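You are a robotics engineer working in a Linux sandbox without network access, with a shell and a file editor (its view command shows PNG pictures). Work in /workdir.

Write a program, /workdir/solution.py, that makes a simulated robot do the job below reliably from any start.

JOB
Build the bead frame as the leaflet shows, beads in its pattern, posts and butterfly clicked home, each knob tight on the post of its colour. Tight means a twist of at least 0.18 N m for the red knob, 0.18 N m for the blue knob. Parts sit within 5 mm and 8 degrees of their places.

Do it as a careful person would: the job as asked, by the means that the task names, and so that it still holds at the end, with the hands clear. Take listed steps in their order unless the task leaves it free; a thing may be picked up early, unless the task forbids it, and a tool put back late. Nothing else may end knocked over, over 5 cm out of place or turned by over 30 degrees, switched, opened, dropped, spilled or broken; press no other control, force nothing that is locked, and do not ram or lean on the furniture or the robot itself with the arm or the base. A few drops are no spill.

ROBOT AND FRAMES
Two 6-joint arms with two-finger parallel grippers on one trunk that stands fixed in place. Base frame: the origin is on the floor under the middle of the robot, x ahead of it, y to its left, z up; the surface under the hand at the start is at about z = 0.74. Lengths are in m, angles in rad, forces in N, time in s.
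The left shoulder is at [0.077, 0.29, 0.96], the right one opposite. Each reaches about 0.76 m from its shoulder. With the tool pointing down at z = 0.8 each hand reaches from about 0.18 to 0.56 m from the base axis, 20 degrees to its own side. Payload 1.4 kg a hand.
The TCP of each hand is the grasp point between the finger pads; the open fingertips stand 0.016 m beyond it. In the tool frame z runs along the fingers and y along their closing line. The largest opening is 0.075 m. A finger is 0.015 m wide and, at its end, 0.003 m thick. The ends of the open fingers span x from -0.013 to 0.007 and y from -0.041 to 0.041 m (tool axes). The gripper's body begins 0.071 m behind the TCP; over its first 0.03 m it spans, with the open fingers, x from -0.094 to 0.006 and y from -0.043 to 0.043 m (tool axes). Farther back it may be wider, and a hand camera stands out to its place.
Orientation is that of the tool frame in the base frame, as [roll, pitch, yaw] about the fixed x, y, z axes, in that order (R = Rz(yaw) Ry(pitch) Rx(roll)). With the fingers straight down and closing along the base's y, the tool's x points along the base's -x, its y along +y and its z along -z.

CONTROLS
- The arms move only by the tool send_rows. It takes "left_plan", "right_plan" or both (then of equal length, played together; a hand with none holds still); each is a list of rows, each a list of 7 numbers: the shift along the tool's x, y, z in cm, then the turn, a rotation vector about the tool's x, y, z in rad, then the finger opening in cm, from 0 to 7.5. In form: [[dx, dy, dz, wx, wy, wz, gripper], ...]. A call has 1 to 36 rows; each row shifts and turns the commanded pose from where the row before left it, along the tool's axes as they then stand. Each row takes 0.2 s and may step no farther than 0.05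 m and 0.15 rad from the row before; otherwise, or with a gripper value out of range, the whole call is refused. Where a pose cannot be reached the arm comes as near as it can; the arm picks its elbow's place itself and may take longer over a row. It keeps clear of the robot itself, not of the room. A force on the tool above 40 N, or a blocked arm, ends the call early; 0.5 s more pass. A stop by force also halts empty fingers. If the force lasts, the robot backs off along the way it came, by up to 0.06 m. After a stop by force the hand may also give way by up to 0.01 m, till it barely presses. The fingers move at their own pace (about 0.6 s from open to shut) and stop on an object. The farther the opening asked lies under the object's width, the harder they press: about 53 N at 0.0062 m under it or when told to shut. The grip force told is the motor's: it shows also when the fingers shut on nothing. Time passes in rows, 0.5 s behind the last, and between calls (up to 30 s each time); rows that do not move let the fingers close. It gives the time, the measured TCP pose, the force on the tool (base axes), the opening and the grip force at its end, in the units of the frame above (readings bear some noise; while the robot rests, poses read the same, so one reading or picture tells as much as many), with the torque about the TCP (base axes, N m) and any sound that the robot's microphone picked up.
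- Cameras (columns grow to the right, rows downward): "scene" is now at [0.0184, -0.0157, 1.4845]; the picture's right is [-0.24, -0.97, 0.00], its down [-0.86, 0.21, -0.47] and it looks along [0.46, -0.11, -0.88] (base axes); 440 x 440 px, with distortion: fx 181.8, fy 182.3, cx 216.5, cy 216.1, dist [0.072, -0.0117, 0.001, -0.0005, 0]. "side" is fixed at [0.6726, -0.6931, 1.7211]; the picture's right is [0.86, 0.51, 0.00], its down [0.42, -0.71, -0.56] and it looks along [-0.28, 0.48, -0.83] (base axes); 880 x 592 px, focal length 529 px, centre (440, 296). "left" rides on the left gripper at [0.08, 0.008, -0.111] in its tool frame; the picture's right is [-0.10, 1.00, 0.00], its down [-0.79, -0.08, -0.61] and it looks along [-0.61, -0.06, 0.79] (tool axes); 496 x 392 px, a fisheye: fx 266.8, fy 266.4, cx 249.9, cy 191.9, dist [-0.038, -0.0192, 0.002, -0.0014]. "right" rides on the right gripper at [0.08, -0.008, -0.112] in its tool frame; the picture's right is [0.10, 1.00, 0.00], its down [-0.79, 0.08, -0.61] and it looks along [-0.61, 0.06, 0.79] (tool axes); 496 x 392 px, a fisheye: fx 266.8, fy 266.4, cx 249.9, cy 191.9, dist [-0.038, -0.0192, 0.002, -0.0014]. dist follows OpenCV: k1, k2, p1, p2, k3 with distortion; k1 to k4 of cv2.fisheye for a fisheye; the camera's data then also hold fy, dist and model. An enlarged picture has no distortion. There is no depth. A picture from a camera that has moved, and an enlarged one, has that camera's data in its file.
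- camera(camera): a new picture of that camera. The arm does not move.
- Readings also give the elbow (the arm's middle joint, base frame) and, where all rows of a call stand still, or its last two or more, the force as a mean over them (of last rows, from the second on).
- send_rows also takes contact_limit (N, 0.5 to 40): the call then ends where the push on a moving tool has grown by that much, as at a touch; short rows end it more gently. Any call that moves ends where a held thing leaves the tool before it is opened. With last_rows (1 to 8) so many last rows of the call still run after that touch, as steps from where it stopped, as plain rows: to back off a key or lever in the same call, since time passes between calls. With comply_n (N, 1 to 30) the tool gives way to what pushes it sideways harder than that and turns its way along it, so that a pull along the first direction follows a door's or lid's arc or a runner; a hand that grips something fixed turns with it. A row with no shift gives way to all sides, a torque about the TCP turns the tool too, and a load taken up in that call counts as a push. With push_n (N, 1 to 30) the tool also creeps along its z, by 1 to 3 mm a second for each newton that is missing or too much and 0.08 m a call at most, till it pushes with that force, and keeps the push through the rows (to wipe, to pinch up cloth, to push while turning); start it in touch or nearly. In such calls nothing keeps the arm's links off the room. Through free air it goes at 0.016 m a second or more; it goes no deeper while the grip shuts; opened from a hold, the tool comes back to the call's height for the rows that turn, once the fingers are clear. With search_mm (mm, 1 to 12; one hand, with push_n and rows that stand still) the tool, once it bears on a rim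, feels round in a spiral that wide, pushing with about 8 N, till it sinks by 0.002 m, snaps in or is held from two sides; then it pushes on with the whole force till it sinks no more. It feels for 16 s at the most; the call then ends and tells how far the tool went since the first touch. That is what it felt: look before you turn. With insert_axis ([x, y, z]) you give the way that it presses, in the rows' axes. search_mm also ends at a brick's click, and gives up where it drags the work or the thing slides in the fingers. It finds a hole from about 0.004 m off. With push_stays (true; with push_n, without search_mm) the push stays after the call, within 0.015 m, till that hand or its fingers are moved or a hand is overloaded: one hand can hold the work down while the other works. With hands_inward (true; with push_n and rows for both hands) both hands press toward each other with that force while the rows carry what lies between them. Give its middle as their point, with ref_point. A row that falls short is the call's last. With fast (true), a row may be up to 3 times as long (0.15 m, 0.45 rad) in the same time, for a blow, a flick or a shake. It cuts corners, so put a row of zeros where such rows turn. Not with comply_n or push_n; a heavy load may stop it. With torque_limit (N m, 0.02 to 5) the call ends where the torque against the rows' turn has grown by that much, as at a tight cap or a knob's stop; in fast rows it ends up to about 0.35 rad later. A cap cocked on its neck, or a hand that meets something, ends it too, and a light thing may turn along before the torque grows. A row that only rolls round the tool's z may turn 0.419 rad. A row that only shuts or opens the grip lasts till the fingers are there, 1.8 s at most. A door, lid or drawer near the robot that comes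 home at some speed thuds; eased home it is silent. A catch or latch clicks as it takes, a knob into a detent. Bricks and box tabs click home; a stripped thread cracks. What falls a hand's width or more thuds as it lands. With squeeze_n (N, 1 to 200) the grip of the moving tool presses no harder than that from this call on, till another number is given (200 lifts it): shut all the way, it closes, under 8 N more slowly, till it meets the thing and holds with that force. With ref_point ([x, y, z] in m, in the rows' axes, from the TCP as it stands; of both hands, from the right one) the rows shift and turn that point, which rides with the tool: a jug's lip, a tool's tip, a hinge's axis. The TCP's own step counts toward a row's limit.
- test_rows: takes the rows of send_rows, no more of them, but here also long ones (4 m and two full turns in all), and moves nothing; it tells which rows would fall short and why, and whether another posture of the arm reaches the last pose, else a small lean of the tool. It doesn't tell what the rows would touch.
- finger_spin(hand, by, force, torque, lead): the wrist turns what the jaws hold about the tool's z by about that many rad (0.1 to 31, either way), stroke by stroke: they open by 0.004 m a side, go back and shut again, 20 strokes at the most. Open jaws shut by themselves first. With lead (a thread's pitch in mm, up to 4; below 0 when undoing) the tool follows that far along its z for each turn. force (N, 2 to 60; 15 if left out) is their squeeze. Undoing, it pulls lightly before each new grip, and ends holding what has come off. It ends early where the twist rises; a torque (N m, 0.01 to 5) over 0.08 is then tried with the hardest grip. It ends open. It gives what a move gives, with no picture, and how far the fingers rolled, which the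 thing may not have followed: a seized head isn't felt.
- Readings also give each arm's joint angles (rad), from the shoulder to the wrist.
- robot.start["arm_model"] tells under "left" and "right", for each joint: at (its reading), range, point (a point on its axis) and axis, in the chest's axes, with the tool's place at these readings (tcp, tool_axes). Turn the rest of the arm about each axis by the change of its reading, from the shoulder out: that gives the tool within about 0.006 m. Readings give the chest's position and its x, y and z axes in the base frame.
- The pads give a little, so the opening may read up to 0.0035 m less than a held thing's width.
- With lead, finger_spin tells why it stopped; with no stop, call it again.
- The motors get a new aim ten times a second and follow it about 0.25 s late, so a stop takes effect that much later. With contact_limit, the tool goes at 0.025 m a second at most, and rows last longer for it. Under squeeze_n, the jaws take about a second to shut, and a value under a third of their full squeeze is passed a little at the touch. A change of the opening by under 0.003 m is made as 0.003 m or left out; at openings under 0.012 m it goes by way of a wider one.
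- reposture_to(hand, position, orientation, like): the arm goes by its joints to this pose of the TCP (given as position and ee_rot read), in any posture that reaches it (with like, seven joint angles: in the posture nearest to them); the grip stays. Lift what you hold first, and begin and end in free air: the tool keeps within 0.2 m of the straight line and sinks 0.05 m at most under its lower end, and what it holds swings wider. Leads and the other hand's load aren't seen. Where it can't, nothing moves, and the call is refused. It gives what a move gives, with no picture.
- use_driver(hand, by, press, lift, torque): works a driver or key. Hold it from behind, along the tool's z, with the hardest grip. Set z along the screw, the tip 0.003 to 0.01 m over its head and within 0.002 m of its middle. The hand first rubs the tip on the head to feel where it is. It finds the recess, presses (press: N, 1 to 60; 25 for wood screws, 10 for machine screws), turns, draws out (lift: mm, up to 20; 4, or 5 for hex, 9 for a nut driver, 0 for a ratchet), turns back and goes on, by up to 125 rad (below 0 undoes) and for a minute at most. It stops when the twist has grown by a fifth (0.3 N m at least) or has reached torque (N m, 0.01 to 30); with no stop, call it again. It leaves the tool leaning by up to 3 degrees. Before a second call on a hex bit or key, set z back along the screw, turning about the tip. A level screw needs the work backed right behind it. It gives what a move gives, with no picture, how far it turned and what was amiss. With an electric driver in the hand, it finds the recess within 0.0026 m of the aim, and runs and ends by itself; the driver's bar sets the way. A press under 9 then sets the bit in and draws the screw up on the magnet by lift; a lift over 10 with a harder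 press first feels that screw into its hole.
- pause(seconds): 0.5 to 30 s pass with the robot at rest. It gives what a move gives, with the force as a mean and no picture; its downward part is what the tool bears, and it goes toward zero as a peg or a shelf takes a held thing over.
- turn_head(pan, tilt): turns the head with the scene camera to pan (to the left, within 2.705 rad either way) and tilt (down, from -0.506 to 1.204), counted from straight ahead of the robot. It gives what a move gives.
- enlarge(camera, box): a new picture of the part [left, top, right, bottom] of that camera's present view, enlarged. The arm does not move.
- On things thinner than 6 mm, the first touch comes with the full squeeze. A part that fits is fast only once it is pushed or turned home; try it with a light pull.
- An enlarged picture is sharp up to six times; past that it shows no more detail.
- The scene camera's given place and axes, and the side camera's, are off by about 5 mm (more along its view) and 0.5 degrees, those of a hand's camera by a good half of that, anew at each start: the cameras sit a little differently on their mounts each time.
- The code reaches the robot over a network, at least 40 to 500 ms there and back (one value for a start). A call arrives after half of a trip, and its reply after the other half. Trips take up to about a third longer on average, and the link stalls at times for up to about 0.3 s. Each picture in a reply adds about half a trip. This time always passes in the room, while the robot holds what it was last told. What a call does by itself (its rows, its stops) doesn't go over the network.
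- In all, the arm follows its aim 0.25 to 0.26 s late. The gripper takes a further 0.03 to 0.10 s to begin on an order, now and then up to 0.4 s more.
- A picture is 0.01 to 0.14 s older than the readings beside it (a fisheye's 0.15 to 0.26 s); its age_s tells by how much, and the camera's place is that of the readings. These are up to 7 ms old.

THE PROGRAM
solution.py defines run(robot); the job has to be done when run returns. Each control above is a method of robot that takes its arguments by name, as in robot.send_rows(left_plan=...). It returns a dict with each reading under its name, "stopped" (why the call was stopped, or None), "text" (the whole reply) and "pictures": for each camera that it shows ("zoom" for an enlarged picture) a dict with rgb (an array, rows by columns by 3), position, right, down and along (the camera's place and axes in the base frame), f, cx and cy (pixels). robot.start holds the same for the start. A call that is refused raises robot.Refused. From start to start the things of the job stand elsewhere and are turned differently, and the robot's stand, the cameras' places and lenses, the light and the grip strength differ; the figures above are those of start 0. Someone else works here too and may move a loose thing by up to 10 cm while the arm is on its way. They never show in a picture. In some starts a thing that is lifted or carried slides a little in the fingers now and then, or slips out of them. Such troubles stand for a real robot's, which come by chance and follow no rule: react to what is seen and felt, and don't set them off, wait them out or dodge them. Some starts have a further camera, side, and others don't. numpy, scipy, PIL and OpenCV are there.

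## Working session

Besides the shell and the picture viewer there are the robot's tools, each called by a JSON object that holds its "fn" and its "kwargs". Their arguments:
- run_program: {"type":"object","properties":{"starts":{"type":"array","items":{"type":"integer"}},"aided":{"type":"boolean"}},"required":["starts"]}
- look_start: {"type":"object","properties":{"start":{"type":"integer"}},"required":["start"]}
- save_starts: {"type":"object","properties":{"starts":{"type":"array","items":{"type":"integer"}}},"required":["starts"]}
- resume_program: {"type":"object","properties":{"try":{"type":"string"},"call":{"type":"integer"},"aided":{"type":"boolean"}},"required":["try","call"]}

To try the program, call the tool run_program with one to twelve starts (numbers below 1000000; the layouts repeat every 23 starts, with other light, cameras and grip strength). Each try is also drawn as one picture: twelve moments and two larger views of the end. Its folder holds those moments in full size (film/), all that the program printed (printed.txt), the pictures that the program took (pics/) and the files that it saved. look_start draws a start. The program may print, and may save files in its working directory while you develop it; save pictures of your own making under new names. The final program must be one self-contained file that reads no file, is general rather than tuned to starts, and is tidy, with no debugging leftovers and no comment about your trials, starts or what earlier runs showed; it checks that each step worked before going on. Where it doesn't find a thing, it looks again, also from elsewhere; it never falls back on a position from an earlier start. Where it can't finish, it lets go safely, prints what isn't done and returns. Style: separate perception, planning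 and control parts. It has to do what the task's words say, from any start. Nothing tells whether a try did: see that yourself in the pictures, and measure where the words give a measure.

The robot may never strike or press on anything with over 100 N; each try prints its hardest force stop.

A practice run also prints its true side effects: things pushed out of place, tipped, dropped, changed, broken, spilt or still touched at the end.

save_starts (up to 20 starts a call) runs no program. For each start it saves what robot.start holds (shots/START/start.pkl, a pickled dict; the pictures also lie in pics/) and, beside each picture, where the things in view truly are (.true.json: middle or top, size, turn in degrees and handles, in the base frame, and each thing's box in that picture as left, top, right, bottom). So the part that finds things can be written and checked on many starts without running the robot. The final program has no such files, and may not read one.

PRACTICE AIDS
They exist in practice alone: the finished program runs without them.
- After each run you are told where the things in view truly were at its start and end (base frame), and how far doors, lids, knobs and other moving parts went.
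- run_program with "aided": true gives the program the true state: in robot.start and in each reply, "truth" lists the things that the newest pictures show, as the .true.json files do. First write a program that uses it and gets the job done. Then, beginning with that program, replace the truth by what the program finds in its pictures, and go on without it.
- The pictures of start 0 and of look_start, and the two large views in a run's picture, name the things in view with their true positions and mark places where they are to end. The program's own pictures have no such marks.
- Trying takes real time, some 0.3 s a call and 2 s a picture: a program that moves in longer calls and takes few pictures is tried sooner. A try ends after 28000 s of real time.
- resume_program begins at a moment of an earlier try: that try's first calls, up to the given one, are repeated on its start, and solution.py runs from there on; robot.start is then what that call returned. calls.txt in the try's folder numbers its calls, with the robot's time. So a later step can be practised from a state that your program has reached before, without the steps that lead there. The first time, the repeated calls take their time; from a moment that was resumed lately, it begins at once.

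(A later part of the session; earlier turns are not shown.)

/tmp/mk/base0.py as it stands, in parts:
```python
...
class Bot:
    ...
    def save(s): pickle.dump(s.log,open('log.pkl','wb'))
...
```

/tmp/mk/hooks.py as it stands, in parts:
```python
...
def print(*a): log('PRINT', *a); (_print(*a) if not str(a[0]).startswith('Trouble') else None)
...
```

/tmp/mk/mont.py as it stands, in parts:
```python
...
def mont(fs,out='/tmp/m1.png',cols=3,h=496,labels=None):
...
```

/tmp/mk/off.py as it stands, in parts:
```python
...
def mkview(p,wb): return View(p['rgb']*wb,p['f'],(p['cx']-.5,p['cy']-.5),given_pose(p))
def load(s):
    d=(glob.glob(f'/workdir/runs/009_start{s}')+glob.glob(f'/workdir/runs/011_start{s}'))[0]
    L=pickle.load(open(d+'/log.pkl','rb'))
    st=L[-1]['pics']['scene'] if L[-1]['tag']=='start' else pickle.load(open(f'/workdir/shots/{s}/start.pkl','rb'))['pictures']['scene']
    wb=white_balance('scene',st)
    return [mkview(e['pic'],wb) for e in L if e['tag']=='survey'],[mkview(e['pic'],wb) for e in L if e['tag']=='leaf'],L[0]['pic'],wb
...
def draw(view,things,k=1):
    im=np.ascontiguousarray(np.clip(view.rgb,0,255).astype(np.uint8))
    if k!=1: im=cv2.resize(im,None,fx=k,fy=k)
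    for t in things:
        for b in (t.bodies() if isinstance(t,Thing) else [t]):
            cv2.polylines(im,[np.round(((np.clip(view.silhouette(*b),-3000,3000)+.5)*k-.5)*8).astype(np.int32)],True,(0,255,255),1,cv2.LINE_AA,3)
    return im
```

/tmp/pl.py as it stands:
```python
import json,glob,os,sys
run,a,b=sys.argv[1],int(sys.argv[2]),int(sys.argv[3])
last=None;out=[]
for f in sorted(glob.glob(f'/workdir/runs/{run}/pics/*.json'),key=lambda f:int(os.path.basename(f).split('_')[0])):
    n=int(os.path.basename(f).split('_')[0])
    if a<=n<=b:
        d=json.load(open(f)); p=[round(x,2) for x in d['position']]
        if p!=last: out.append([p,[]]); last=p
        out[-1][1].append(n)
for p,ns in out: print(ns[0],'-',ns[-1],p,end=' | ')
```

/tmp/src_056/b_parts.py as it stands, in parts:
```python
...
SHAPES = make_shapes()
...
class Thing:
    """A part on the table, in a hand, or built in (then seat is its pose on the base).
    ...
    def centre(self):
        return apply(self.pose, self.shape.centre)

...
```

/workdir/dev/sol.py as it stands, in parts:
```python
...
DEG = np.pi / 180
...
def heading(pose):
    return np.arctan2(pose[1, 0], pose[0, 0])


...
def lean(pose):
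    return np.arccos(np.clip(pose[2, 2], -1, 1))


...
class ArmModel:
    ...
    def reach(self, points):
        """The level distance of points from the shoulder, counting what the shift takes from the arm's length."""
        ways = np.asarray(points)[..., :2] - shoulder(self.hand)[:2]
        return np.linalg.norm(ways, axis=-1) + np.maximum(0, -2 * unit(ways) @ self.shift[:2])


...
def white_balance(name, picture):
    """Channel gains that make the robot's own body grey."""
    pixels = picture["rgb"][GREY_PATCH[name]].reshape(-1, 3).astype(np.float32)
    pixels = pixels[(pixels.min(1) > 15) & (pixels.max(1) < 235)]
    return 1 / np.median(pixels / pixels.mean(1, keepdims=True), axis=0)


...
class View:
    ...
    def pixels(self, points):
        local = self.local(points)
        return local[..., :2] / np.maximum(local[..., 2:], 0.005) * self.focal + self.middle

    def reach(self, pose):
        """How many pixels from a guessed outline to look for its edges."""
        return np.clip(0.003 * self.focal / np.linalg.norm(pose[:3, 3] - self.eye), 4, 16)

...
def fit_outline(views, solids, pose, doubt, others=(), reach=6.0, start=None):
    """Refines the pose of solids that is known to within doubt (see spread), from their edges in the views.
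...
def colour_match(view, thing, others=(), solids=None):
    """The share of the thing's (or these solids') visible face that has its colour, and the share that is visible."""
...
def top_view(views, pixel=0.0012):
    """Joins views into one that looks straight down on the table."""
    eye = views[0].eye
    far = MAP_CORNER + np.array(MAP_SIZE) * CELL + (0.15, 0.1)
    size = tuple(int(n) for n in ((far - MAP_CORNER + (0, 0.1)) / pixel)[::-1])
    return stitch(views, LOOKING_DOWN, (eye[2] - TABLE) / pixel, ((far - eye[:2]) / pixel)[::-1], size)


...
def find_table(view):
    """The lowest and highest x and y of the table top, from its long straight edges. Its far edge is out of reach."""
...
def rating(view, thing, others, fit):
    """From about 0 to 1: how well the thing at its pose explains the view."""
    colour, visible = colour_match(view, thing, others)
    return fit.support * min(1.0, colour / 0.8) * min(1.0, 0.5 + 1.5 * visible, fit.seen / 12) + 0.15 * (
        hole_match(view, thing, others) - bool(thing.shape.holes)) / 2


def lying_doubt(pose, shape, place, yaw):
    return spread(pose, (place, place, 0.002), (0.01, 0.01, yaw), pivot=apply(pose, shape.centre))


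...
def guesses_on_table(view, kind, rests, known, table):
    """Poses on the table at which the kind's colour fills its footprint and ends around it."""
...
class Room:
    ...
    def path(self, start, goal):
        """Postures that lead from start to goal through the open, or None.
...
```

View /tmp/m1.png

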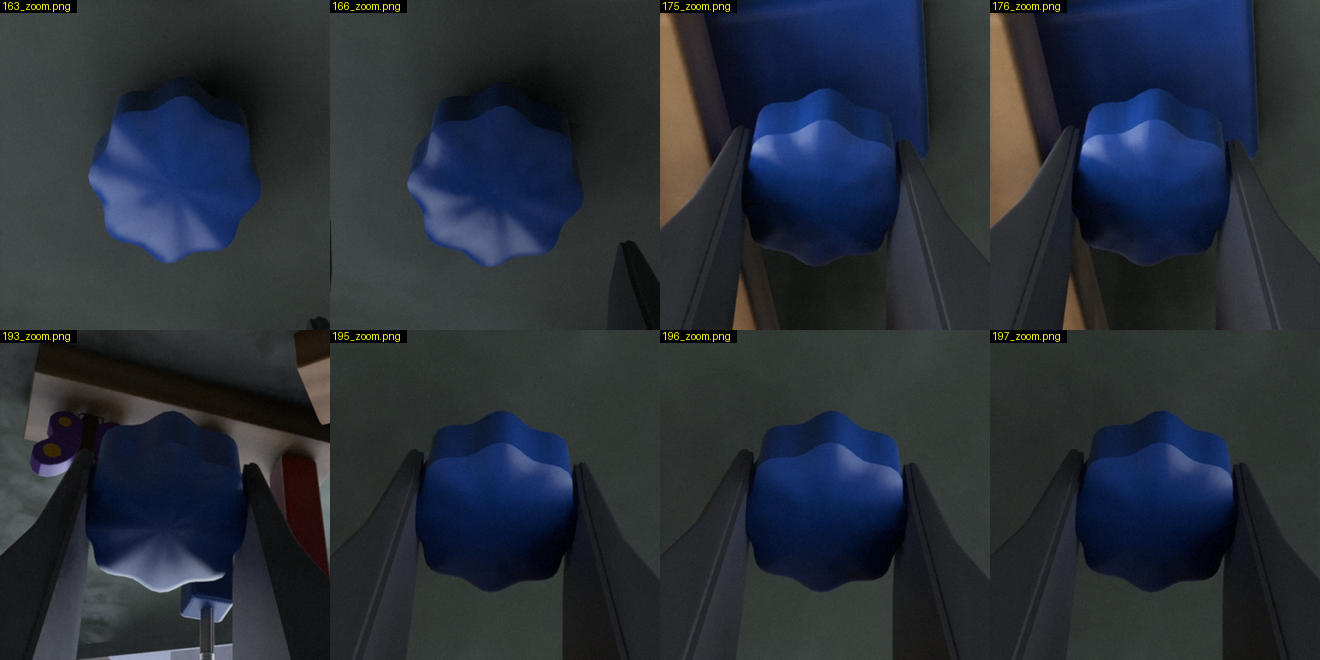

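```bash
cd /workdir && cat > /tmp/mm.py <<'E'
import sys,os
from PIL import Image,ImageDraw
run=sys.argv[1];ns=[n for n in map(int,sys.argv[2:]) if os.path.exists(f'/workdir/runs/{run}/pics/{n:03d}_zoom.png')]
W=320;out=Image.new('RGB',(W*4,W*((len(ns)+3)//4)))
for i,n in enumerate(ns):
    im=Image.open(f'/workdir/runs/{run}/pics/{n:03d}_zoom.png').convert('RGB').resize((W,W));ImageDraw.Draw(im).text((3,3),str(n),fill=(255,255,0));out.paste(im,(i%4*W,i//4*W))
out.save('/tmp/m1.png')
E
python3 /tmp/mm.py 056_start248 323 375 392 440 441 442 460 462 186 187 205 206; python3 /tmp/pl.py 056_start245 300 1000 | tr '|' '\n' | grep -B3 -E "[0-9]+ - [0-9]+ \[0.02, -0.01, 1.49\]" | awk '{printf "%s|", $0}' | fold -w 220 | head -20
```

```text
301 - 301 [0.02, -0.01, 1.49] | 304 - 304 [0.29, 0.13, 1.0] | 305 - 305 [0.02, -0.01, 1.49] | 307 - 308 [0.15, 0.01, 0.96] | 309 - 309 [0.02, -0.01, 1.49] | 311 - 312 [0.34, 0.22, 0.93] | 313 - 313 [0.02, -0.01, 1.49] | 
317 - 317 [0.43, -0.19, 0.96] | 318 - 318 [0.02, -0.01, 1.49] | 320 - 320 [0.26, -0.19, 0.92] | 321 - 321 [0.02, -0.01, 1.49] | 323 - 324 [0.28, -0.02, 0.98] | 326 - 326 [0.02, -0.01, 1.49] | 330 - 333 [0.43, 0.29, 1.01]
 | 341 - 344 [0.46, 0.27, 0.98] | 346 - 352 [0.26, -0.02, 1.0] | 353 - 353 [0.02, -0.01, 1.49] |--| 389 - 390 [0.43, 0.33, 1.01] | 398 - 401 [0.46, 0.32, 0.98] | 403 - 409 [0.28, -0.02, 1.0] | 410 - 410 [0.02, -0.01, 1.4
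9] |--| 436 - 436 [0.44, 0.33, 1.01] | 443 - 446 [0.46, 0.33, 0.98] | 448 - 452 [0.28, 0.05, 1.0] | 453 - 453 [0.02, -0.01, 1.49] |--| 790 - 792 [0.43, -0.33, 0.99] | 799 - 804 [0.46, -0.33, 0.98] | 806 - 809 [0.4, -0.23
, 1.0] | 810 - 810 [0.02, -0.01, 1.49] |--| 854 - 856 [0.42, -0.39, 0.98] | 863 - 867 [0.45, -0.39, 0.97] | 869 - 870 [0.59, -0.45, 0.92] | 874 - 881 [0.02, -0.01, 1.49] | 883 - 886 [0.23, -0.36, 1.12] | 889 - 889 [0.58,
 -0.45, 0.9] | 893 - 900 [0.02, -0.01, 1.49] | 902 - 906 [0.23, -0.36, 1.11] | 908 - 908 [0.58, -0.45, 0.9] | 912 - 919 [0.02, -0.01, 1.49] | 921 - 923 [0.23, -0.36, 1.11] | 925 - 928 [0.3, 0.08, 1.0] | 929 - 929 [0.02, 
-0.01, 1.49] |--| 966 - 968 [0.35, -0.2, 0.9] | 970 - 974 [0.35, -0.21, 0.87] | 982 - 986 [0.34, -0.1, 1.07] | 987 - 1000 [0.02, -0.01, 1.49] |
```

View /tmp/m1.png

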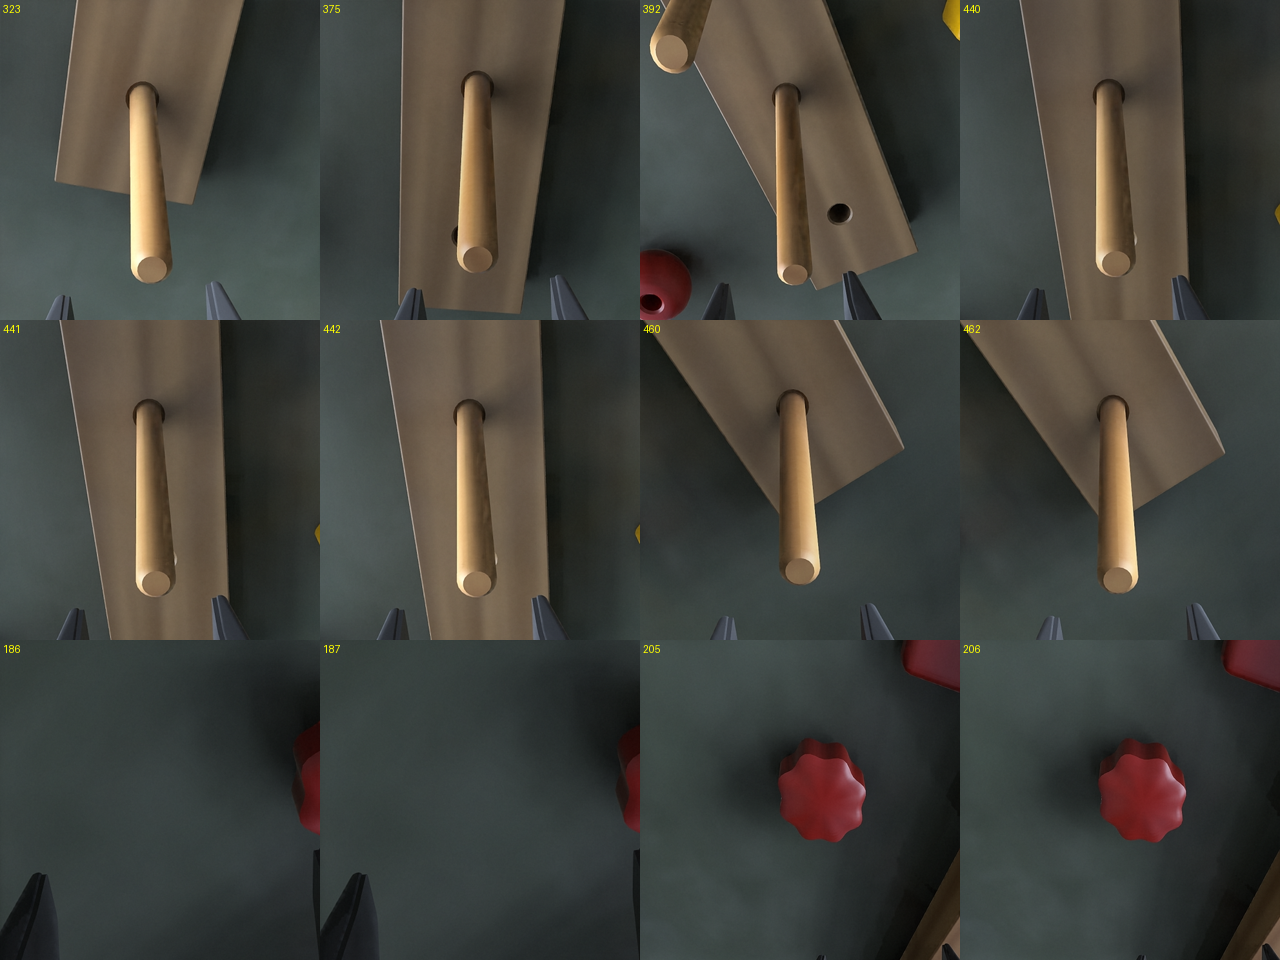

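```bash
cd /workdir && python3 /tmp/pl.py 056_start252 1540 1660 | fold -w 220; python3 /tmp/mm.py 056_start245 869 870 889 908 1244 1258 1262 1275; cp /tmp/m1.png /tmp/m2.png
```

```text
1542 - 1562 [0.02, -0.01, 1.49] | 1566 - 1566 [0.32, -0.47, 0.91] | 1568 - 1568 [0.27, -0.39, 0.9] | 1570 - 1571 [0.44, -0.57, 0.9] | 1574 - 1575 [0.46, 0.23, 0.89] | 1579 - 1580 [0.37, -0.26, 0.84] | 1582 - 1583 [0.35, 
-0.25, 0.8] | 1591 - 1592 [0.38, -0.41, 0.96] | 1601 - 1602 [0.38, -0.38, 0.96] | 1605 - 1605 [0.23, -0.43, 0.91] | 1607 - 1607 [0.23, -0.43, 0.9] | 1616 - 1618 [0.37, -0.07, 1.07] | 1619 - 1619 [0.02, -0.01, 1.49] | 162
0 - 1620 [0.37, -0.07, 1.07] | 1623 - 1624 [0.36, -0.07, 1.06] | 1626 - 1632 [0.36, -0.07, 1.05] | 1647 - 1649 [0.36, -0.1, 1.08] | 
```

View /tmp/m2.png

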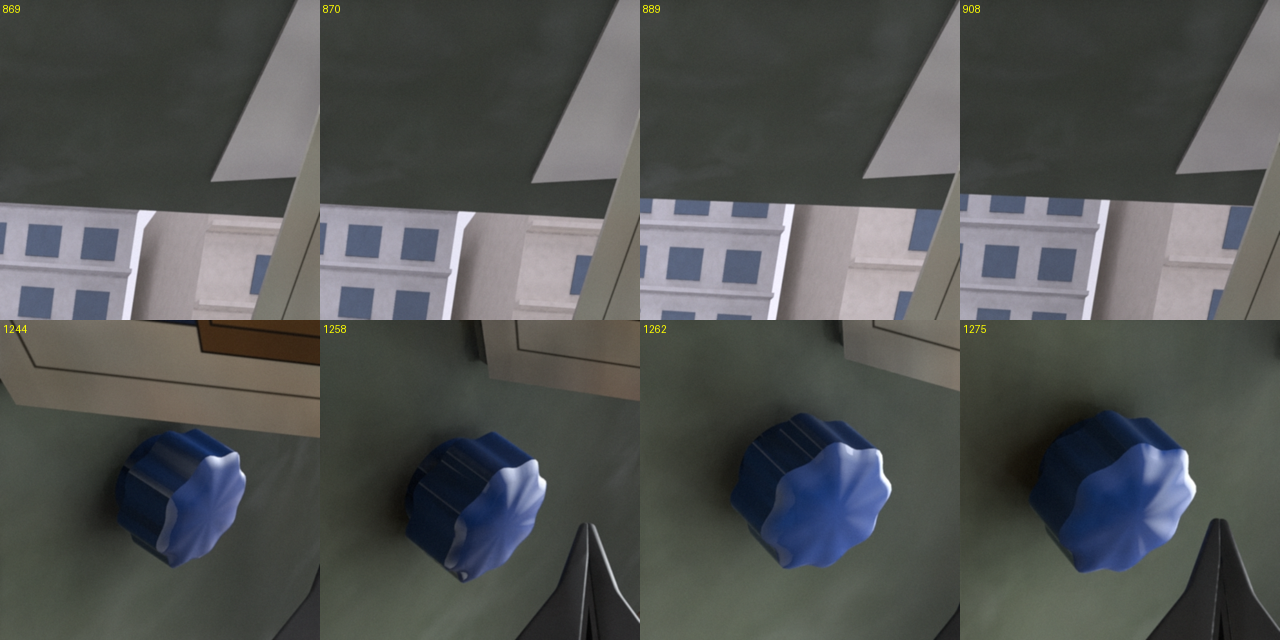

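```bash
cd /workdir && python3 /tmp/mm.py 056_start245 89 141 258 879 898 917; grep -n "def find_kit" -B2 -A48 src/e_survey.py; grep -n "def still_there" -A14 src/e_survey.py; grep -n "def find_kind" -A44 src/e_survey.py; grep -n "def on_table" -A8 src/*.py
```

```text
185-
186-
187:def find_kit(view, known, table, fallen=False):
188-    """The known things, and as many of the kit's other parts as the view shows."""
189-    things = list(known)
190-    for least in (0.25, 0.5):
191-        for kind, count in KIT.items():
192-            things = [thing for thing in things if thing in known or thing.kind != kind or thing.merit > 0.8]
193-            missing = count - sum(thing.kind == kind for thing in things)
194-            if missing:
195-                things += find_kind(view, kind, missing, things, table, fallen, least if kind == "stand" else 0.5)
196-    return things
197-
198-
199-# Marks that every leaflet has, in millimetres from its upper left corner: (left, top, right, bottom, darkness).
200-LEAFLET_MARKS = (
201-    [(13, 6, 90, 24, 0.55), (100, 6, 196, 24, 0.55), (263, 205, 344, 214, 0.35), (268, 243, 405, 263, 0.55),
202-     (272, 223, 291, 283, 0.75), (381, 223, 401, 283, 0.75), (146, 214, 155, 259, 0.8), (214, 224, 223, 269, 0.8),
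203-     (163, 231, 206, 262, 0.55), (176, 212, 193, 224, 0.6), (47, 236, 69, 253, 0.6)]
204-    + [(x, y, x + 7, y + 14, 0.6) for x in (10, 111, 212, 313) for y in (31, 118)] + [(10, 205, 17, 219, 0.6)]
205-    + [(8, y - 1, 412, y + 1, 0.2) for y in (30, 116, 203, 290)]
206-    + [(x - 1, 30, x + 1, y, 0.2) for x, y in ((8.5, 290), (109, 290), (210, 203), (311, 203), (411.5, 290))]
207-    + [(259.5, 203, 261.5, 290, 0.2)])
208-LEAFLET_BARS = [((15, 71), (102, 86), 11), ((143, 222), (225, 233), 9), ((140, 261), (228, 273), 11),
209-                ((230, 143), (290, 152), 7)]
210-# Where the beads are drawn, by layer and rod: in the finished frame, and in the step that adds them.
211-LEAFLET_BEADS = np.array([[[(168.5, 256.5), (184.5, 259.5), (200.5, 262.0)],
212-                           [(168.5, 248.0), (184.5, 250.5), (200.5, 253.0)],
213-                           [(168.5, 239.0), (184.5, 241.0), (200.5, 243.5)]],
214-                          [[(244.5, 69.0), (260.0, 72.0), (276.0, 74.0)],
215-                           [(346.0, 61.0), (361.5, 63.0), (377.0, 66.0)],
216-                           [(43.5, 146.0), (58.0, 147.0), (72.5, 149.0)]]])
217-
218-
219-def leaflet_template():
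220-    ink = np.zeros((297, 420), np.float32)
221-    for left, top, right, bottom, darkness in LEAFLET_MARKS:
222-        ink[int(top):int(bottom), int(left):int(right)] = darkness
223-    for start, end, thickness in LEAFLET_BARS:
224-        cv2.line(ink, start, end, 0.7, thickness)
225-    return ink
226-
227-
228-def sheet_picture(view, image, pose, step, margin=0.0):
229-    """The image on the leaflet's plane, step metres to the pixel, with a margin at either side."""
230-    corner = (0, SHEET[0] / 2 + margin - step / 2, SHEET[1] - step / 2, 1)
231-    plane = (inverse(view.pose) @ pose @ SHEET_POSE)[:3] @ np.c_[(0, -step, 0, 0), (0, 0, -step, 0), corner]
232-    size = round((SHEET[0] + 2 * margin) / step), round(SHEET[1] / step)
233-    return cv2.warpPerspective(image, view.lens @ plane, size, flags=cv2.INTER_LINEAR | cv2.WARP_INVERSE_MAP)
234-
235-
158:def still_there(view, thing, others):
159-    """Whether the view does not speak against a known thing; it is measured anew if it shows well."""
160-    shape, others = thing.shape, bodies_of(others)
161-    fit = fit_outline([view], shape.solids, thing.pose, lying_doubt(thing.pose, shape, 0.004, 0.1), others, 5.0)
162-    colour, visible = colour_match(view, thing, others)
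163-    if rating(view, Thing(thing.kind, fit.pose), others, fit) > 0.55 and visible > 0.5:
164-        thing.pose = grounded(fit.pose, thing.pose, shape, view.eye)
165-        return True
166-    return visible < 0.15 or colour > 0.6 and (fit.support > 0.45 or fit.seen < 12)
167-
168-
169-def find_frame(view, solids, pose, others, table):
170-    """The pose of the base with the solids built on it, sought first where it was and then farther off; or None."""
171-    def guesses():
172-        yield level(pose), 0.004
131:def find_kind(view, kind, count, known, table, fallen=False, least=0.5):
132-    """Up to count things of this kind in the view, other than the known ones; with fallen, in any rest."""
133-    shape, others, rated = SHAPES[kind], bodies_of(known), []
134-    rests = [rest for rest in shape.rests if fallen or lean(rest) == 0 and kind not in STAND_DEPTH]
135-    apart = [thing for thing in known if kind != "stand" or thing.kind not in STAND_DEPTH]
136-    guesses = [(pose, apart, 0.05 * (lean(pose) == 0)) for pose in guesses_on_table(view, kind, rests, known, table)]
137-    if kind in STAND_DEPTH:
138-        apart = [thing for thing in known if thing.kind != "stand"]
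139-        guesses += [(pose, apart, 0.05 if kind == "rod" else 0.2) for pose in guesses_in_stands(view, kind, known)]
140-    for pose, apart, likelihood in guesses:
141-        fit = fit_outline([view], shape.solids, pose, lying_doubt(pose, shape, 0.005, 0.3), others, view.reach(pose))
142-        thing = Thing(kind, fit.pose)
143-        if fit.support > 0.3 and on_table(thing.centre, table) and not overlaps(thing, apart):
144-            thing.merit = rating(view, thing, others, fit) + likelihood
145-            thing.pose = grounded(fit.pose, pose, shape, view.eye)
146-            if shape.ends and not in_stand(thing):
147-                thing.pose = right_way_round(view, kind, thing.pose, others)
148-            thing.sure = not fallen
149-            rated.append(thing)
150-    found = []
151-    for thing in sorted(rated, key=lambda thing: -thing.merit):
152-        if thing.merit > least and len(found) < count and not overlaps(thing, found) and all(
153-                np.linalg.norm(thing.centre - other.centre) > 0.012 for other in found):
154-            found.append(thing)
155-    return found
156-
157-
158-def still_there(view, thing, others):
159-    """Whether the view does not speak against a known thing; it is measured anew if it shows well."""
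160-    shape, others = thing.shape, bodies_of(others)
161-    fit = fit_outline([view], shape.solids, thing.pose, lying_doubt(thing.pose, shape, 0.004, 0.1), others, 5.0)
162-    colour, visible = colour_match(view, thing, others)
163-    if rating(view, Thing(thing.kind, fit.pose), others, fit) > 0.55 and visible > 0.5:
164-        thing.pose = grounded(fit.pose, thing.pose, shape, view.eye)
165-        return True
166-    return visible < 0.15 or colour > 0.6 and (fit.support > 0.45 or fit.seen < 12)
167-
168-
169-def find_frame(view, solids, pose, others, table):
170-    """The pose of the base with the solids built on it, sought first where it was and then farther off; or None."""
171-    def guesses():
172-        yield level(pose), 0.004
173-        for angle in (0, 12, -12, 24, -24, 36, -36):
174-            yield level(pose) @ turn(Z * angle * DEG), 0.04
175-        for guess in guesses_on_table(view, "base", SHAPES["base"].rests, others, table):
src/e_survey.py:39:def on_table(points, table):
src/e_survey.py-40-    return ((points[..., :2] > table[0]) & (points[..., :2] < table[1])).all(-1)
src/e_survey.py-41-
src/e_survey.py-42-
src/e_survey.py-43-def rating(view, thing, others, fit):
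src/e_survey.py-44-    """From about 0 to 1: how well the thing at its pose explains the view."""
src/e_survey.py-45-    colour, visible = colour_match(view, thing, others)
src/e_survey.py-46-    return fit.support * min(1.0, colour / 0.8) * min(1.0, 0.5 + 1.5 * visible, fit.seen / 12) + 0.15 * (
src/e_survey.py-47-        hole_match(view, thing, others) - bool(thing.shape.holes)) / 2
```

View /tmp/m1.png

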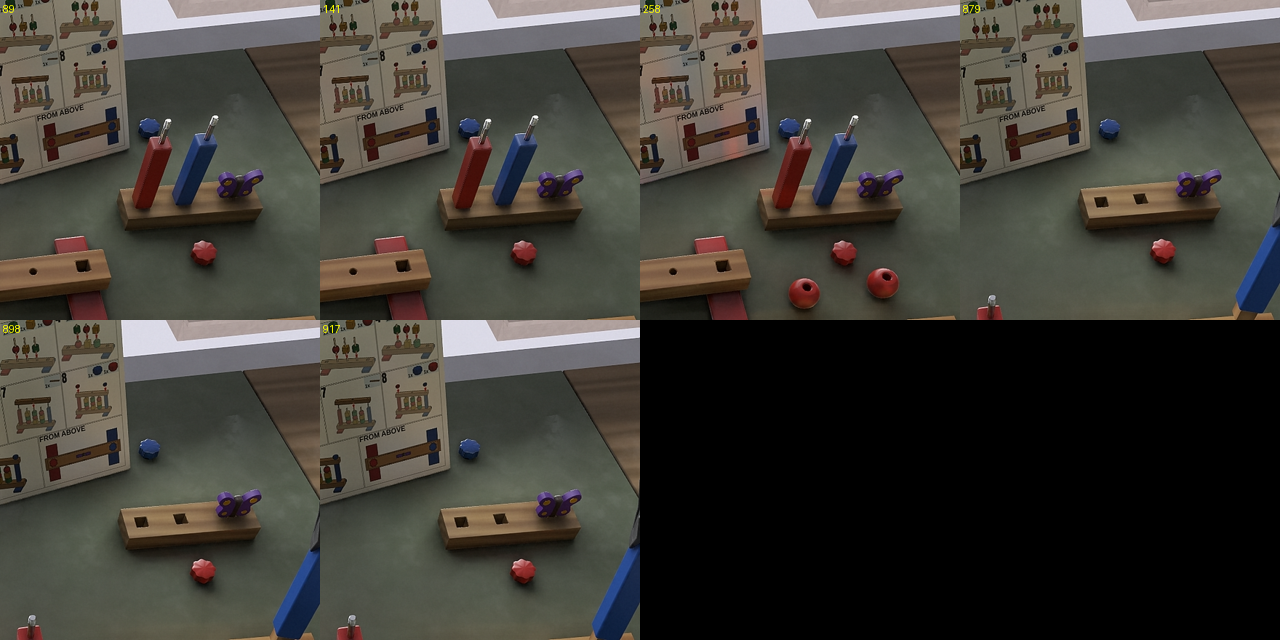

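```bash
cd /workdir && python3 /tmp/pl.py 056_start252 1490 1542 | fold -w 220; python3 - <<'E'
import glob,os,json
import numpy as np
for n in (869,889,908):
    d=json.load(open(f'/workdir/runs/056_start245/pics/{n}_zoom.json')); print(n,{k:(np.round(v,2).tolist() if isinstance(v,(list,float)) else v) for k,v in d.items() if k in('position','along','f','cx','cy')})
E
ls runs/056_start252/pics | grep -E "^15[0-9][0-9]_.*png" | sed 's/_zoom.png//' | tr '\n' ' '
```

```text
1494 - 1497 [0.29, -0.05, 1.12] | 1500 - 1501 [0.43, -0.58, 0.91] | 1503 - 1503 [0.45, -0.58, 0.88] | 1510 - 1511 [0.47, -0.58, 0.87] | 1513 - 1513 [0.36, -0.33, 0.86] | 1522 - 1523 [0.35, -0.3, 0.87] | 1525 - 1525 [0.33
, -0.53, 0.95] | 1530 - 1542 [0.02, -0.01, 1.49] | 869 {'position': [0.59, -0.45, 0.92], 'along': [0.99, -0.09, 0.1], 'f': 769.8, 'cx': -129.2, 'cy': 833.9}
889 {'position': [0.58, -0.45, 0.9], 'along': [0.98, -0.1, 0.16], 'f': 762.4, 'cx': -134.8, 'cy': 831.1}
908 {'position': [0.58, -0.45, 0.9], 'along': [0.98, -0.1, 0.16], 'f': 758.8, 'cx': -137.5, 'cy': 829.5}
1500 1501 1503 1510 1511 1513 1522 1523 1525 1530 1531 1532 1533 1534 1535 1536 1537 1542 1543 1544 1545 1546 1547 1548 1549 1555 1556 1557 1558 1559 1560 1561 1562 1566 1568 1570 1571 1574 1575 1579 1580 1582 1583 1591 1592 
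```

```bash
cd /workdir && python3 /tmp/mm.py 056_start252 1503 1510 1513 1522 1523 1525 1531 1535 1574 1579 1591 1601
```

```text
(no output)
```

View /tmp/m1.png

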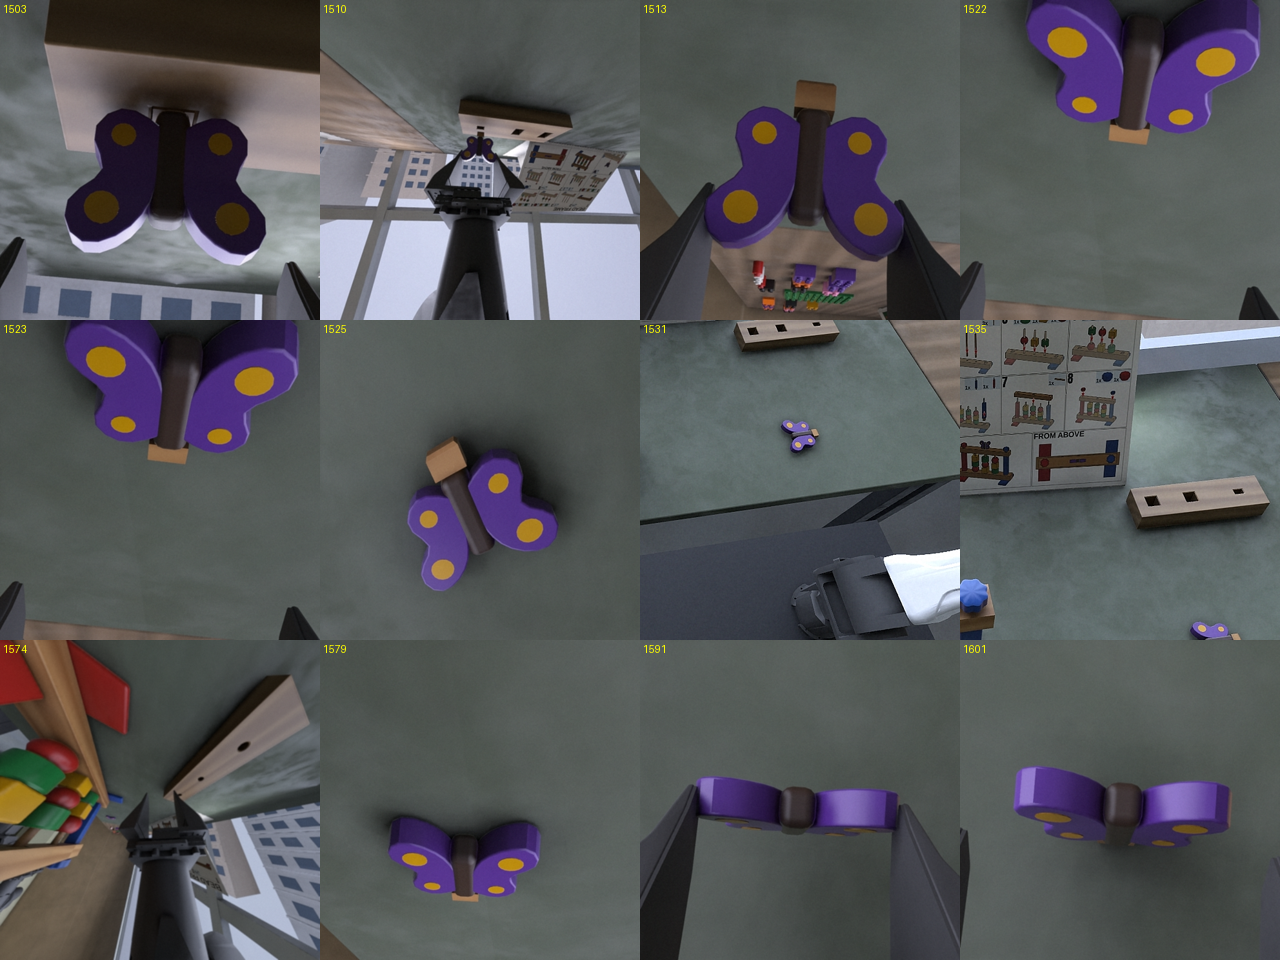

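```bash
cd /workdir && sed -n 1,130p src/e_survey.py; grep -n -i "butterfly" -B1 -A8 src/b_parts.py | head -90; cat dev/off.py | cut -c1-220 | head -40
```

```text
# ======================================================================================
# Perception: finding the table, the leaflet and the parts in a view from above.
# ======================================================================================

CELL = 0.003
MAP_CORNER, MAP_SIZE = np.array([0.09, -1.02]), (280, 560)        # columns run along x, rows along y
LOOKING_DOWN = np.c_[-Y, -X, -Z]


def top_view(views, pixel=0.0012):
    """Joins views into one that looks straight down on the table."""
    eye = views[0].eye
    far = MAP_CORNER + np.array(MAP_SIZE) * CELL + (0.15, 0.1)
    size = tuple(int(n) for n in ((far - MAP_CORNER + (0, 0.1)) / pixel)[::-1])
    return stitch(views, LOOKING_DOWN, (eye[2] - TABLE) / pixel, ((far - eye[:2]) / pixel)[::-1], size)


def map_points(height):
    x, y = np.meshgrid(*(corner + CELL * np.arange(n) for corner, n in zip(MAP_CORNER, MAP_SIZE)))
    return np.stack([x, y, np.full(x.shape, height)], -1)


def level_map(view, image, height):
    """The image, laid out on the level plane at this height."""
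    return sample(image, view.pixels(map_points(height)))


def find_table(view):
    """The lowest and highest x and y of the table top, from its long straight edges. Its far edge is out of reach."""
    xs, ys = (corner + CELL * np.arange(n) for corner, n in zip(MAP_CORNER, MAP_SIZE))
    shade, seen = np.log(level_map(view, view.rgb, TABLE) + 8), level_map(view, view.valid, TABLE) > 0.99
    by_y, by_x = (np.linalg.norm(np.gradient(shade, axis=axis), axis=2) * seen for axis in (0, 1))
    sides = np.percentile(by_y[:, (xs > 0.27) & (xs < 0.8)], 40, axis=1)
    right, left = ys[np.argmax(sides * (ys < -0.35))], ys[np.argmax(sides * (ys > 0.1))]
    front = np.median(by_x[np.abs(ys + 0.1) < 0.4], axis=0)
    return np.array([(xs[np.argmax(front * (xs > 0.15) * (xs < 0.35))], right), (xs[-1], left)])


def on_table(points, table):
    return ((points[..., :2] > table[0]) & (points[..., :2] < table[1])).all(-1)


def rating(view, thing, others, fit):
    """From about 0 to 1: how well the thing at its pose explains the view."""
    colour, visible = colour_match(view, thing, others)
    return fit.support * min(1.0, colour / 0.8) * min(1.0, 0.5 + 1.5 * visible, fit.seen / 12) + 0.15 * (
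        hole_match(view, thing, others) - bool(thing.shape.holes)) / 2


def lying_doubt(pose, shape, place, yaw):
    return spread(pose, (place, place, 0.002), (0.01, 0.01, yaw), pivot=apply(pose, shape.centre))


def grounded(pose, guess, shape, eye):
    """A fitted pose, slid along the line of sight to the height of the guess, and with the guess's tilt."""
    centre, height = apply(pose, shape.centre), apply(guess, shape.centre)[2]
    axes = turn(Z * difference(pose, guess)[5])[:3, :3] @ guess[:3, :3]
    return frame(eye + (centre - eye) * (height - eye[2]) / (centre[2] - eye[2]), axes) @ frame(-shape.centre)


def right_way_round(view, kind, pose, others):
    """The pose of a thing on the table, turned end for end if the colours of its ends say so."""
    def merit(pose):
        colour, visible = colour_match(view, Thing(kind, pose), others, SHAPES[kind].ends)
        return (colour - 0.25) * visible

    return max((pose, pose @ SHAPES[kind].reversal), key=merit)


def guesses_on_table(view, kind, rests, known, table):
    """Poses on the table at which the kind's colour fills its footprint and ends around it."""
    shape, guesses = SHAPES[kind], []
    colour = shape.solids[0].colour
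    covered = np.max([view.tint(other) for other in TINTS if other != colour], axis=0)
    evidence = np.maximum(view.tint(colour), 0.3 * covered)
    for body in bodies_of(known) + view.blinds:
        paint(view.size, view.silhouette(*body), 0.0 if body[1].colour in (colour, None) else 0.3, evidence)
    places = map_points(TABLE)[..., :2]
    for rest in rests:
        corners = apply(rest, np.vstack([solid.corners for solid in shape.solids if solid.colour == colour]))
        low, high = corners[:, 2].min(), corners[:, 2].max()
        filled = np.min([level_map(view, evidence, TABLE + low + (high - low) * t) for t in (0.2, 0.5, 0.8)], axis=0)
        filled = filled * on_table(places, table)
        half = int(np.linalg.norm(corners[:, :2], axis=1).max() / CELL) + 5
        oblong = np.ptp(corners[:, 0]) > 1.5 * np.ptp(corners[:, 1])
        yaws = np.linspace(0, np.pi, min(2 * half, 60), endpoint=False) if oblong else np.zeros(1)
        merits = []
        for yaw in yaws:
            footprint = cv2.convexHull((apply(turn(Z * yaw), corners)[:, :2] / CELL + half).astype(np.float32))
            inside = paint(np.full(2, 2 * half + 1), footprint[:, 0], 1)
            rim = cv2.dilate(inside, np.ones((7, 7))) - cv2.dilate(inside, np.ones((3, 3)))
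            merits.append(cv2.filter2D(filled, -1, inside / inside.sum() - rim / rim.sum(), borderType=cv2.BORDER_CONSTANT))
        merit = np.max(merits, axis=0) * on_table(places, table)
        for _ in range(KIT[kind] + 3):
            row, column = np.unravel_index(np.argmax(merit), merit.shape)
            if merit[row, column] < 0.25:
                break
            yaw = yaws[np.argmax([layer[row, column] for layer in merits])]
            if oblong:
                turns = (0, np.pi) if len(shape.twins) < 48 else (0,)
            elif rest[2, 2] ** 2 > 0.5:
                turns = np.arange(3 if shape.order < 24 else 1) * 120 * DEG / shape.order
            else:
                turns = np.arange(0, 180 if len(shape.twins) > shape.order else 360, 30) * DEG
            guesses += [flat(*places[row, column], yaw + extra) @ rest for extra in turns]
            cv2.circle(merit, (int(column), int(row)), max(8, half // 3), 0, -1)
            footprint = (apply(guesses[-1] @ inverse(rest), corners)[:, :2] - MAP_CORNER) / CELL
            paint(MAP_SIZE, cv2.convexHull(footprint.astype(np.float32))[:, 0], 0, merit)
    return guesses


def guesses_in_stands(view, kind, known):
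    """Upright poses along the middle of the stands at which the kind's colour shows."""
    guesses = []
    for stand in (thing for thing in known if thing.kind == "stand"):
        poses = [stand.pose @ shift(x, 0, STAND_TOP - STAND_DEPTH[kind]) for x in np.arange(-0.09, 0.091, 0.005)]
        merits = np.array([colour_match(view, Thing(kind, pose))[0] for pose in poses])
        for _ in range(KIT[kind]):
            best = np.argmax(np.convolve(merits, (0.3, 1, 0.3), "same"))
            if merits[best] > 0.4:
                guesses.append(poses[best])
            merits[max(0, best - 6):best + 7] = 0
    return guesses


def overlaps(thing, others, depth=0.007):
    points = apply(thing.pose, thing.shape.skin)
    return any(solid.distance(apply(inverse(pose), points)).min() < -depth for pose, solid in bodies_of(others))


9-STAND_TOP = 0.030
10:STAND_DEPTH = {"rod": 0.024, "red post": TENON, "blue post": TENON, "butterfly": PEG}
11-BEAD_COLOURS = {"ball": "red", "cube": "yellow", "drum": "green"}
12-
13-
14-class Shape:
15-    """What is known about one kind of part.
16-
17-    holes: (centre, outward axis, radius) of the dark openings; a radius below zero marks a place that has none.
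18-    pinches: (point, closing axis, width, cost) of the ways to hold it.
--
79-
80:def butterfly_shape():
81-    def wing(middle, long, short, slope, side):
82-        angles = np.arange(20) * np.pi / 10
83-        rim = middle + (long * np.cos(angles) + 1j * short * np.sin(angles)) * np.exp(1j * slope * DEG)
84-        return Solid([(side * p.real, y, PEG + p.imag) for p in rim for y in (-0.0057, 0.0057)], "purple")
85-
86-    ovals = [(0.0193 + 0.0368j, 0.0148, 0.0104, 43), (0.0136 + 0.0144j, 0.0131, 0.0112, -52)]
87-    solids = [wing(*oval, side) for oval in ovals for side in (-1, 1)]
88-    solids += [block(Z * (PEG + 0.0195), (0.010, 0.015, 0.039), None, 0.003), block(Z * PEG / 2, (0.014, 0.008, PEG))]
--
116-        "cube": bead_shape(block(Z * BEAD_HEIGHT / 2, (BEAD_HEIGHT,) * 3, "yellow", 0.003), BEAD_HEIGHT, 4),
117:        "butterfly": butterfly_shape(),
118-    }
119-    for colour in POST_PLACES:
120-        shapes[colour + " post"] = post_shape(colour)
121-        shapes[colour + " knob"] = knob_shape(colour)
122-    return shapes
123-
124-
125-SHAPES = make_shapes()
126:KIT = {"base": 1, "rail": 1, "stand": 2, "red post": 1, "blue post": 1, "butterfly": 1, "rod": 3,
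127-       "cube": 3, "drum": 3, "ball": 3, "red knob": 1, "blue knob": 1}
128-
129-SHEET = (0.420, 0.297)                   # the leaflet leans back on a prop; x points into it
130-SHEET_POSE = shift(z=0.005) @ turn(Y * 30 * DEG)
131-SHAPES["leaflet"] = Shape([Solid([(x, y * SHEET[0] / 2, z) for x, z in ((0, 0), (0, 0.005), (0.149, 0.263), (0.19, 0))
132-                                  for y in (-1, 1)])])
133-
134-
import os;os.environ['OMP_NUM_THREADS']='1';os.environ['OPENBLAS_NUM_THREADS']='1'
from sol import *
import pickle,time,json,glob,sys
from mont import mont
np.set_printoptions(precision=4,suppress=True,linewidth=200)
def mkview(p,wb): return View(p['rgb']*wb,p['f'],(p['cx']-.5,p['cy']-.5),given_pose(p))
def load(s):
    d=(glob.glob(f'/workdir/runs/009_start{s}')+glob.glob(f'/workdir/runs/011_start{s}'))[0]
    L=pickle.load(open(d+'/log.pkl','rb'))
    st=L[-1]['pics']['scene'] if L[-1]['tag']=='start' else pickle.load(open(f'/workdir/shots/{s}/start.pkl','rb'))['pictures']['scene']
    wb=white_balance('scene',st)
    return [mkview(e['pic'],wb) for e in L if e['tag']=='survey'],[mkview(e['pic'],wb) for e in L if e['tag']=='leaf'],L[0]['pic'],wb
def truth(s):
    th={}
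    for f in glob.glob(f'/workdir/shots/{s%23}/pics/*.true.json'):
        for t in json.load(open(f))['things']: th[(t['name'],tuple(t['centre']))]=t
    return list(th.values())
def draw(view,things,k=1):
    im=np.ascontiguousarray(np.clip(view.rgb,0,255).astype(np.uint8))
    if k!=1: im=cv2.resize(im,None,fx=k,fy=k)
    for t in things:
        for b in (t.bodies() if isinstance(t,Thing) else [t]):
            cv2.polylines(im,[np.round(((np.clip(view.silhouette(*b),-3000,3000)+.5)*k-.5)*8).astype(np.int32)],True,(0,255,255),1,cv2.LINE_AA,3)
    return im
```

```bash
cd /workdir/dev && sed -n 88,95p ../src/b_parts.py && cat > t60.py <<'E'
from off import *
from PIL import Image
run='/workdir/runs/056_start252/pics/'
def pic(n,kind='zoom'):
    d=json.load(open(f'{run}{n:03d}_{kind}.json'));d['rgb']=np.array(Image.open(f'{run}{n:03d}_{kind}.png').convert('RGB'));return d
print([os.path.basename(f) for f in glob.glob(run+'00[01]_*.png')])
wb=white_balance('scene',pic(0,'scene'))
top=top_view([mkview(pic(n),wb) for n in range(1530,1538)]);table=find_table(top);print(table)
sh=SHAPES['butterfly'];print([round(lean(r)/DEG) for r in sh.rests],len(sh.twins),sh.order)
G=guesses_on_table(top,'butterfly',sh.rests,[],table);print(len(G))
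T=[]
for pose in G:
    fit=fit_outline([top],sh.solids,pose,lying_doubt(pose,sh,0.005,0.3),[],top.reach(pose));t=Thing('butterfly',fit.pose)
    print(t.centre.round(3),round(lean(pose)/DEG),round(heading(pose)/DEG),round(fit.support,2),round(fit.seen),np.round(colour_match(top,t,[]),2),round(rating(top,t,[],fit),2));T.append(t)
v=mkview(pic(1531),wb)
near=[t for t in T if np.linalg.norm(t.centre[:2]-(0.35,-0.43))<.1]
ims=[draw(v,[t],2)[500:850,540:900] for t in near[:12]]
print(v.rgb.shape)
ims=[]
for t in near[:12]:
    c=(v.pixels(t.centre[None])[0]*3).astype(int);ims.append(draw(v,[t],3)[c[1]-130:c[1]+130,c[0]-130:c[0]+130])
mont(ims,cols=6,h=220)
E
PYTHONPATH=.:$PYTHONPATH python3 t60.py; cp /tmp/m1.png /tmp/m2.png; python3 /tmp/mm.py 056_start252 1566 1568 1570 1571 1574 1575 1579 1580
```

```text
    solids += [block(Z * (PEG + 0.0195), (0.010, 0.015, 0.039), None, 0.003), block(Z * PEG / 2, (0.014, 0.008, PEG))]
    pinches = [(Z * (PEG + 0.028), Y, 0.015, 0.0), (Z * (PEG + 0.040), X, 0.064, 1.0)]
    return Shape(solids, (), pinches, 2, rests=[(0, 0, 0), (90, 0, 0)])


def make_shapes():
    ball = [(np.sqrt(0.0215 ** 2 - z * z), z + BEAD_HEIGHT / 2) for z in 0.0215 * np.sin(np.linspace(-0.951, 0.951, 13))]
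    drum = [(0.018, 0), (0.021, 0.003), (0.021, 0.032), (0.018, BEAD_HEIGHT)]
['000_scene.png', '000_left.png', '000_right.png', '000_side.png']
[[ 0.243 -0.762]
 [ 0.927  0.447]]
[0, 90] 2 2
14
[ 0.848 -0.748  0.769] 0 0 0.12 94 [0.   0.89] 0.0
[ 0.848 -0.748  0.769] 0 180 0.12 94 [0.   0.91] 0.0
[ 0.361 -0.433  0.748] 90 0 0.34 93 [0.65 0.96] 0.28
[ 0.363 -0.428  0.747] 90 30 0.49 95 [0.51 0.99] 0.32
[ 0.358 -0.433  0.748] 90 60 0.41 94 [0.54 0.98] 0.28
[ 0.361 -0.429  0.747] 90 90 0.34 98 [0.5  0.96] 0.21
[ 0.362 -0.436  0.748] 90 120 0.4 99 [0.39 0.94] 0.2
[ 0.363 -0.43   0.746] 90 150 0.12 101 [0.42 0.95] 0.06
[ 0.36  -0.435  0.748] 90 180 0.38 94 [0.68 0.98] 0.32
[ 0.371 -0.427  0.747] 90 -150 0.37 100 [0.45 0.99] 0.21
[ 0.36  -0.427  0.747] 90 -120 0.26 96 [0.38 0.98] 0.12
[ 0.367 -0.425  0.748] 90 -90 0.4 102 [0.44 0.94] 0.22
[ 0.364 -0.427  0.747] 90 -60 0.4 102 [0.54 0.93] 0.27
[ 0.364 -0.425  0.748] 90 -30 0.36 97 [0.62 0.95] 0.28
(440, 440, 3)
```

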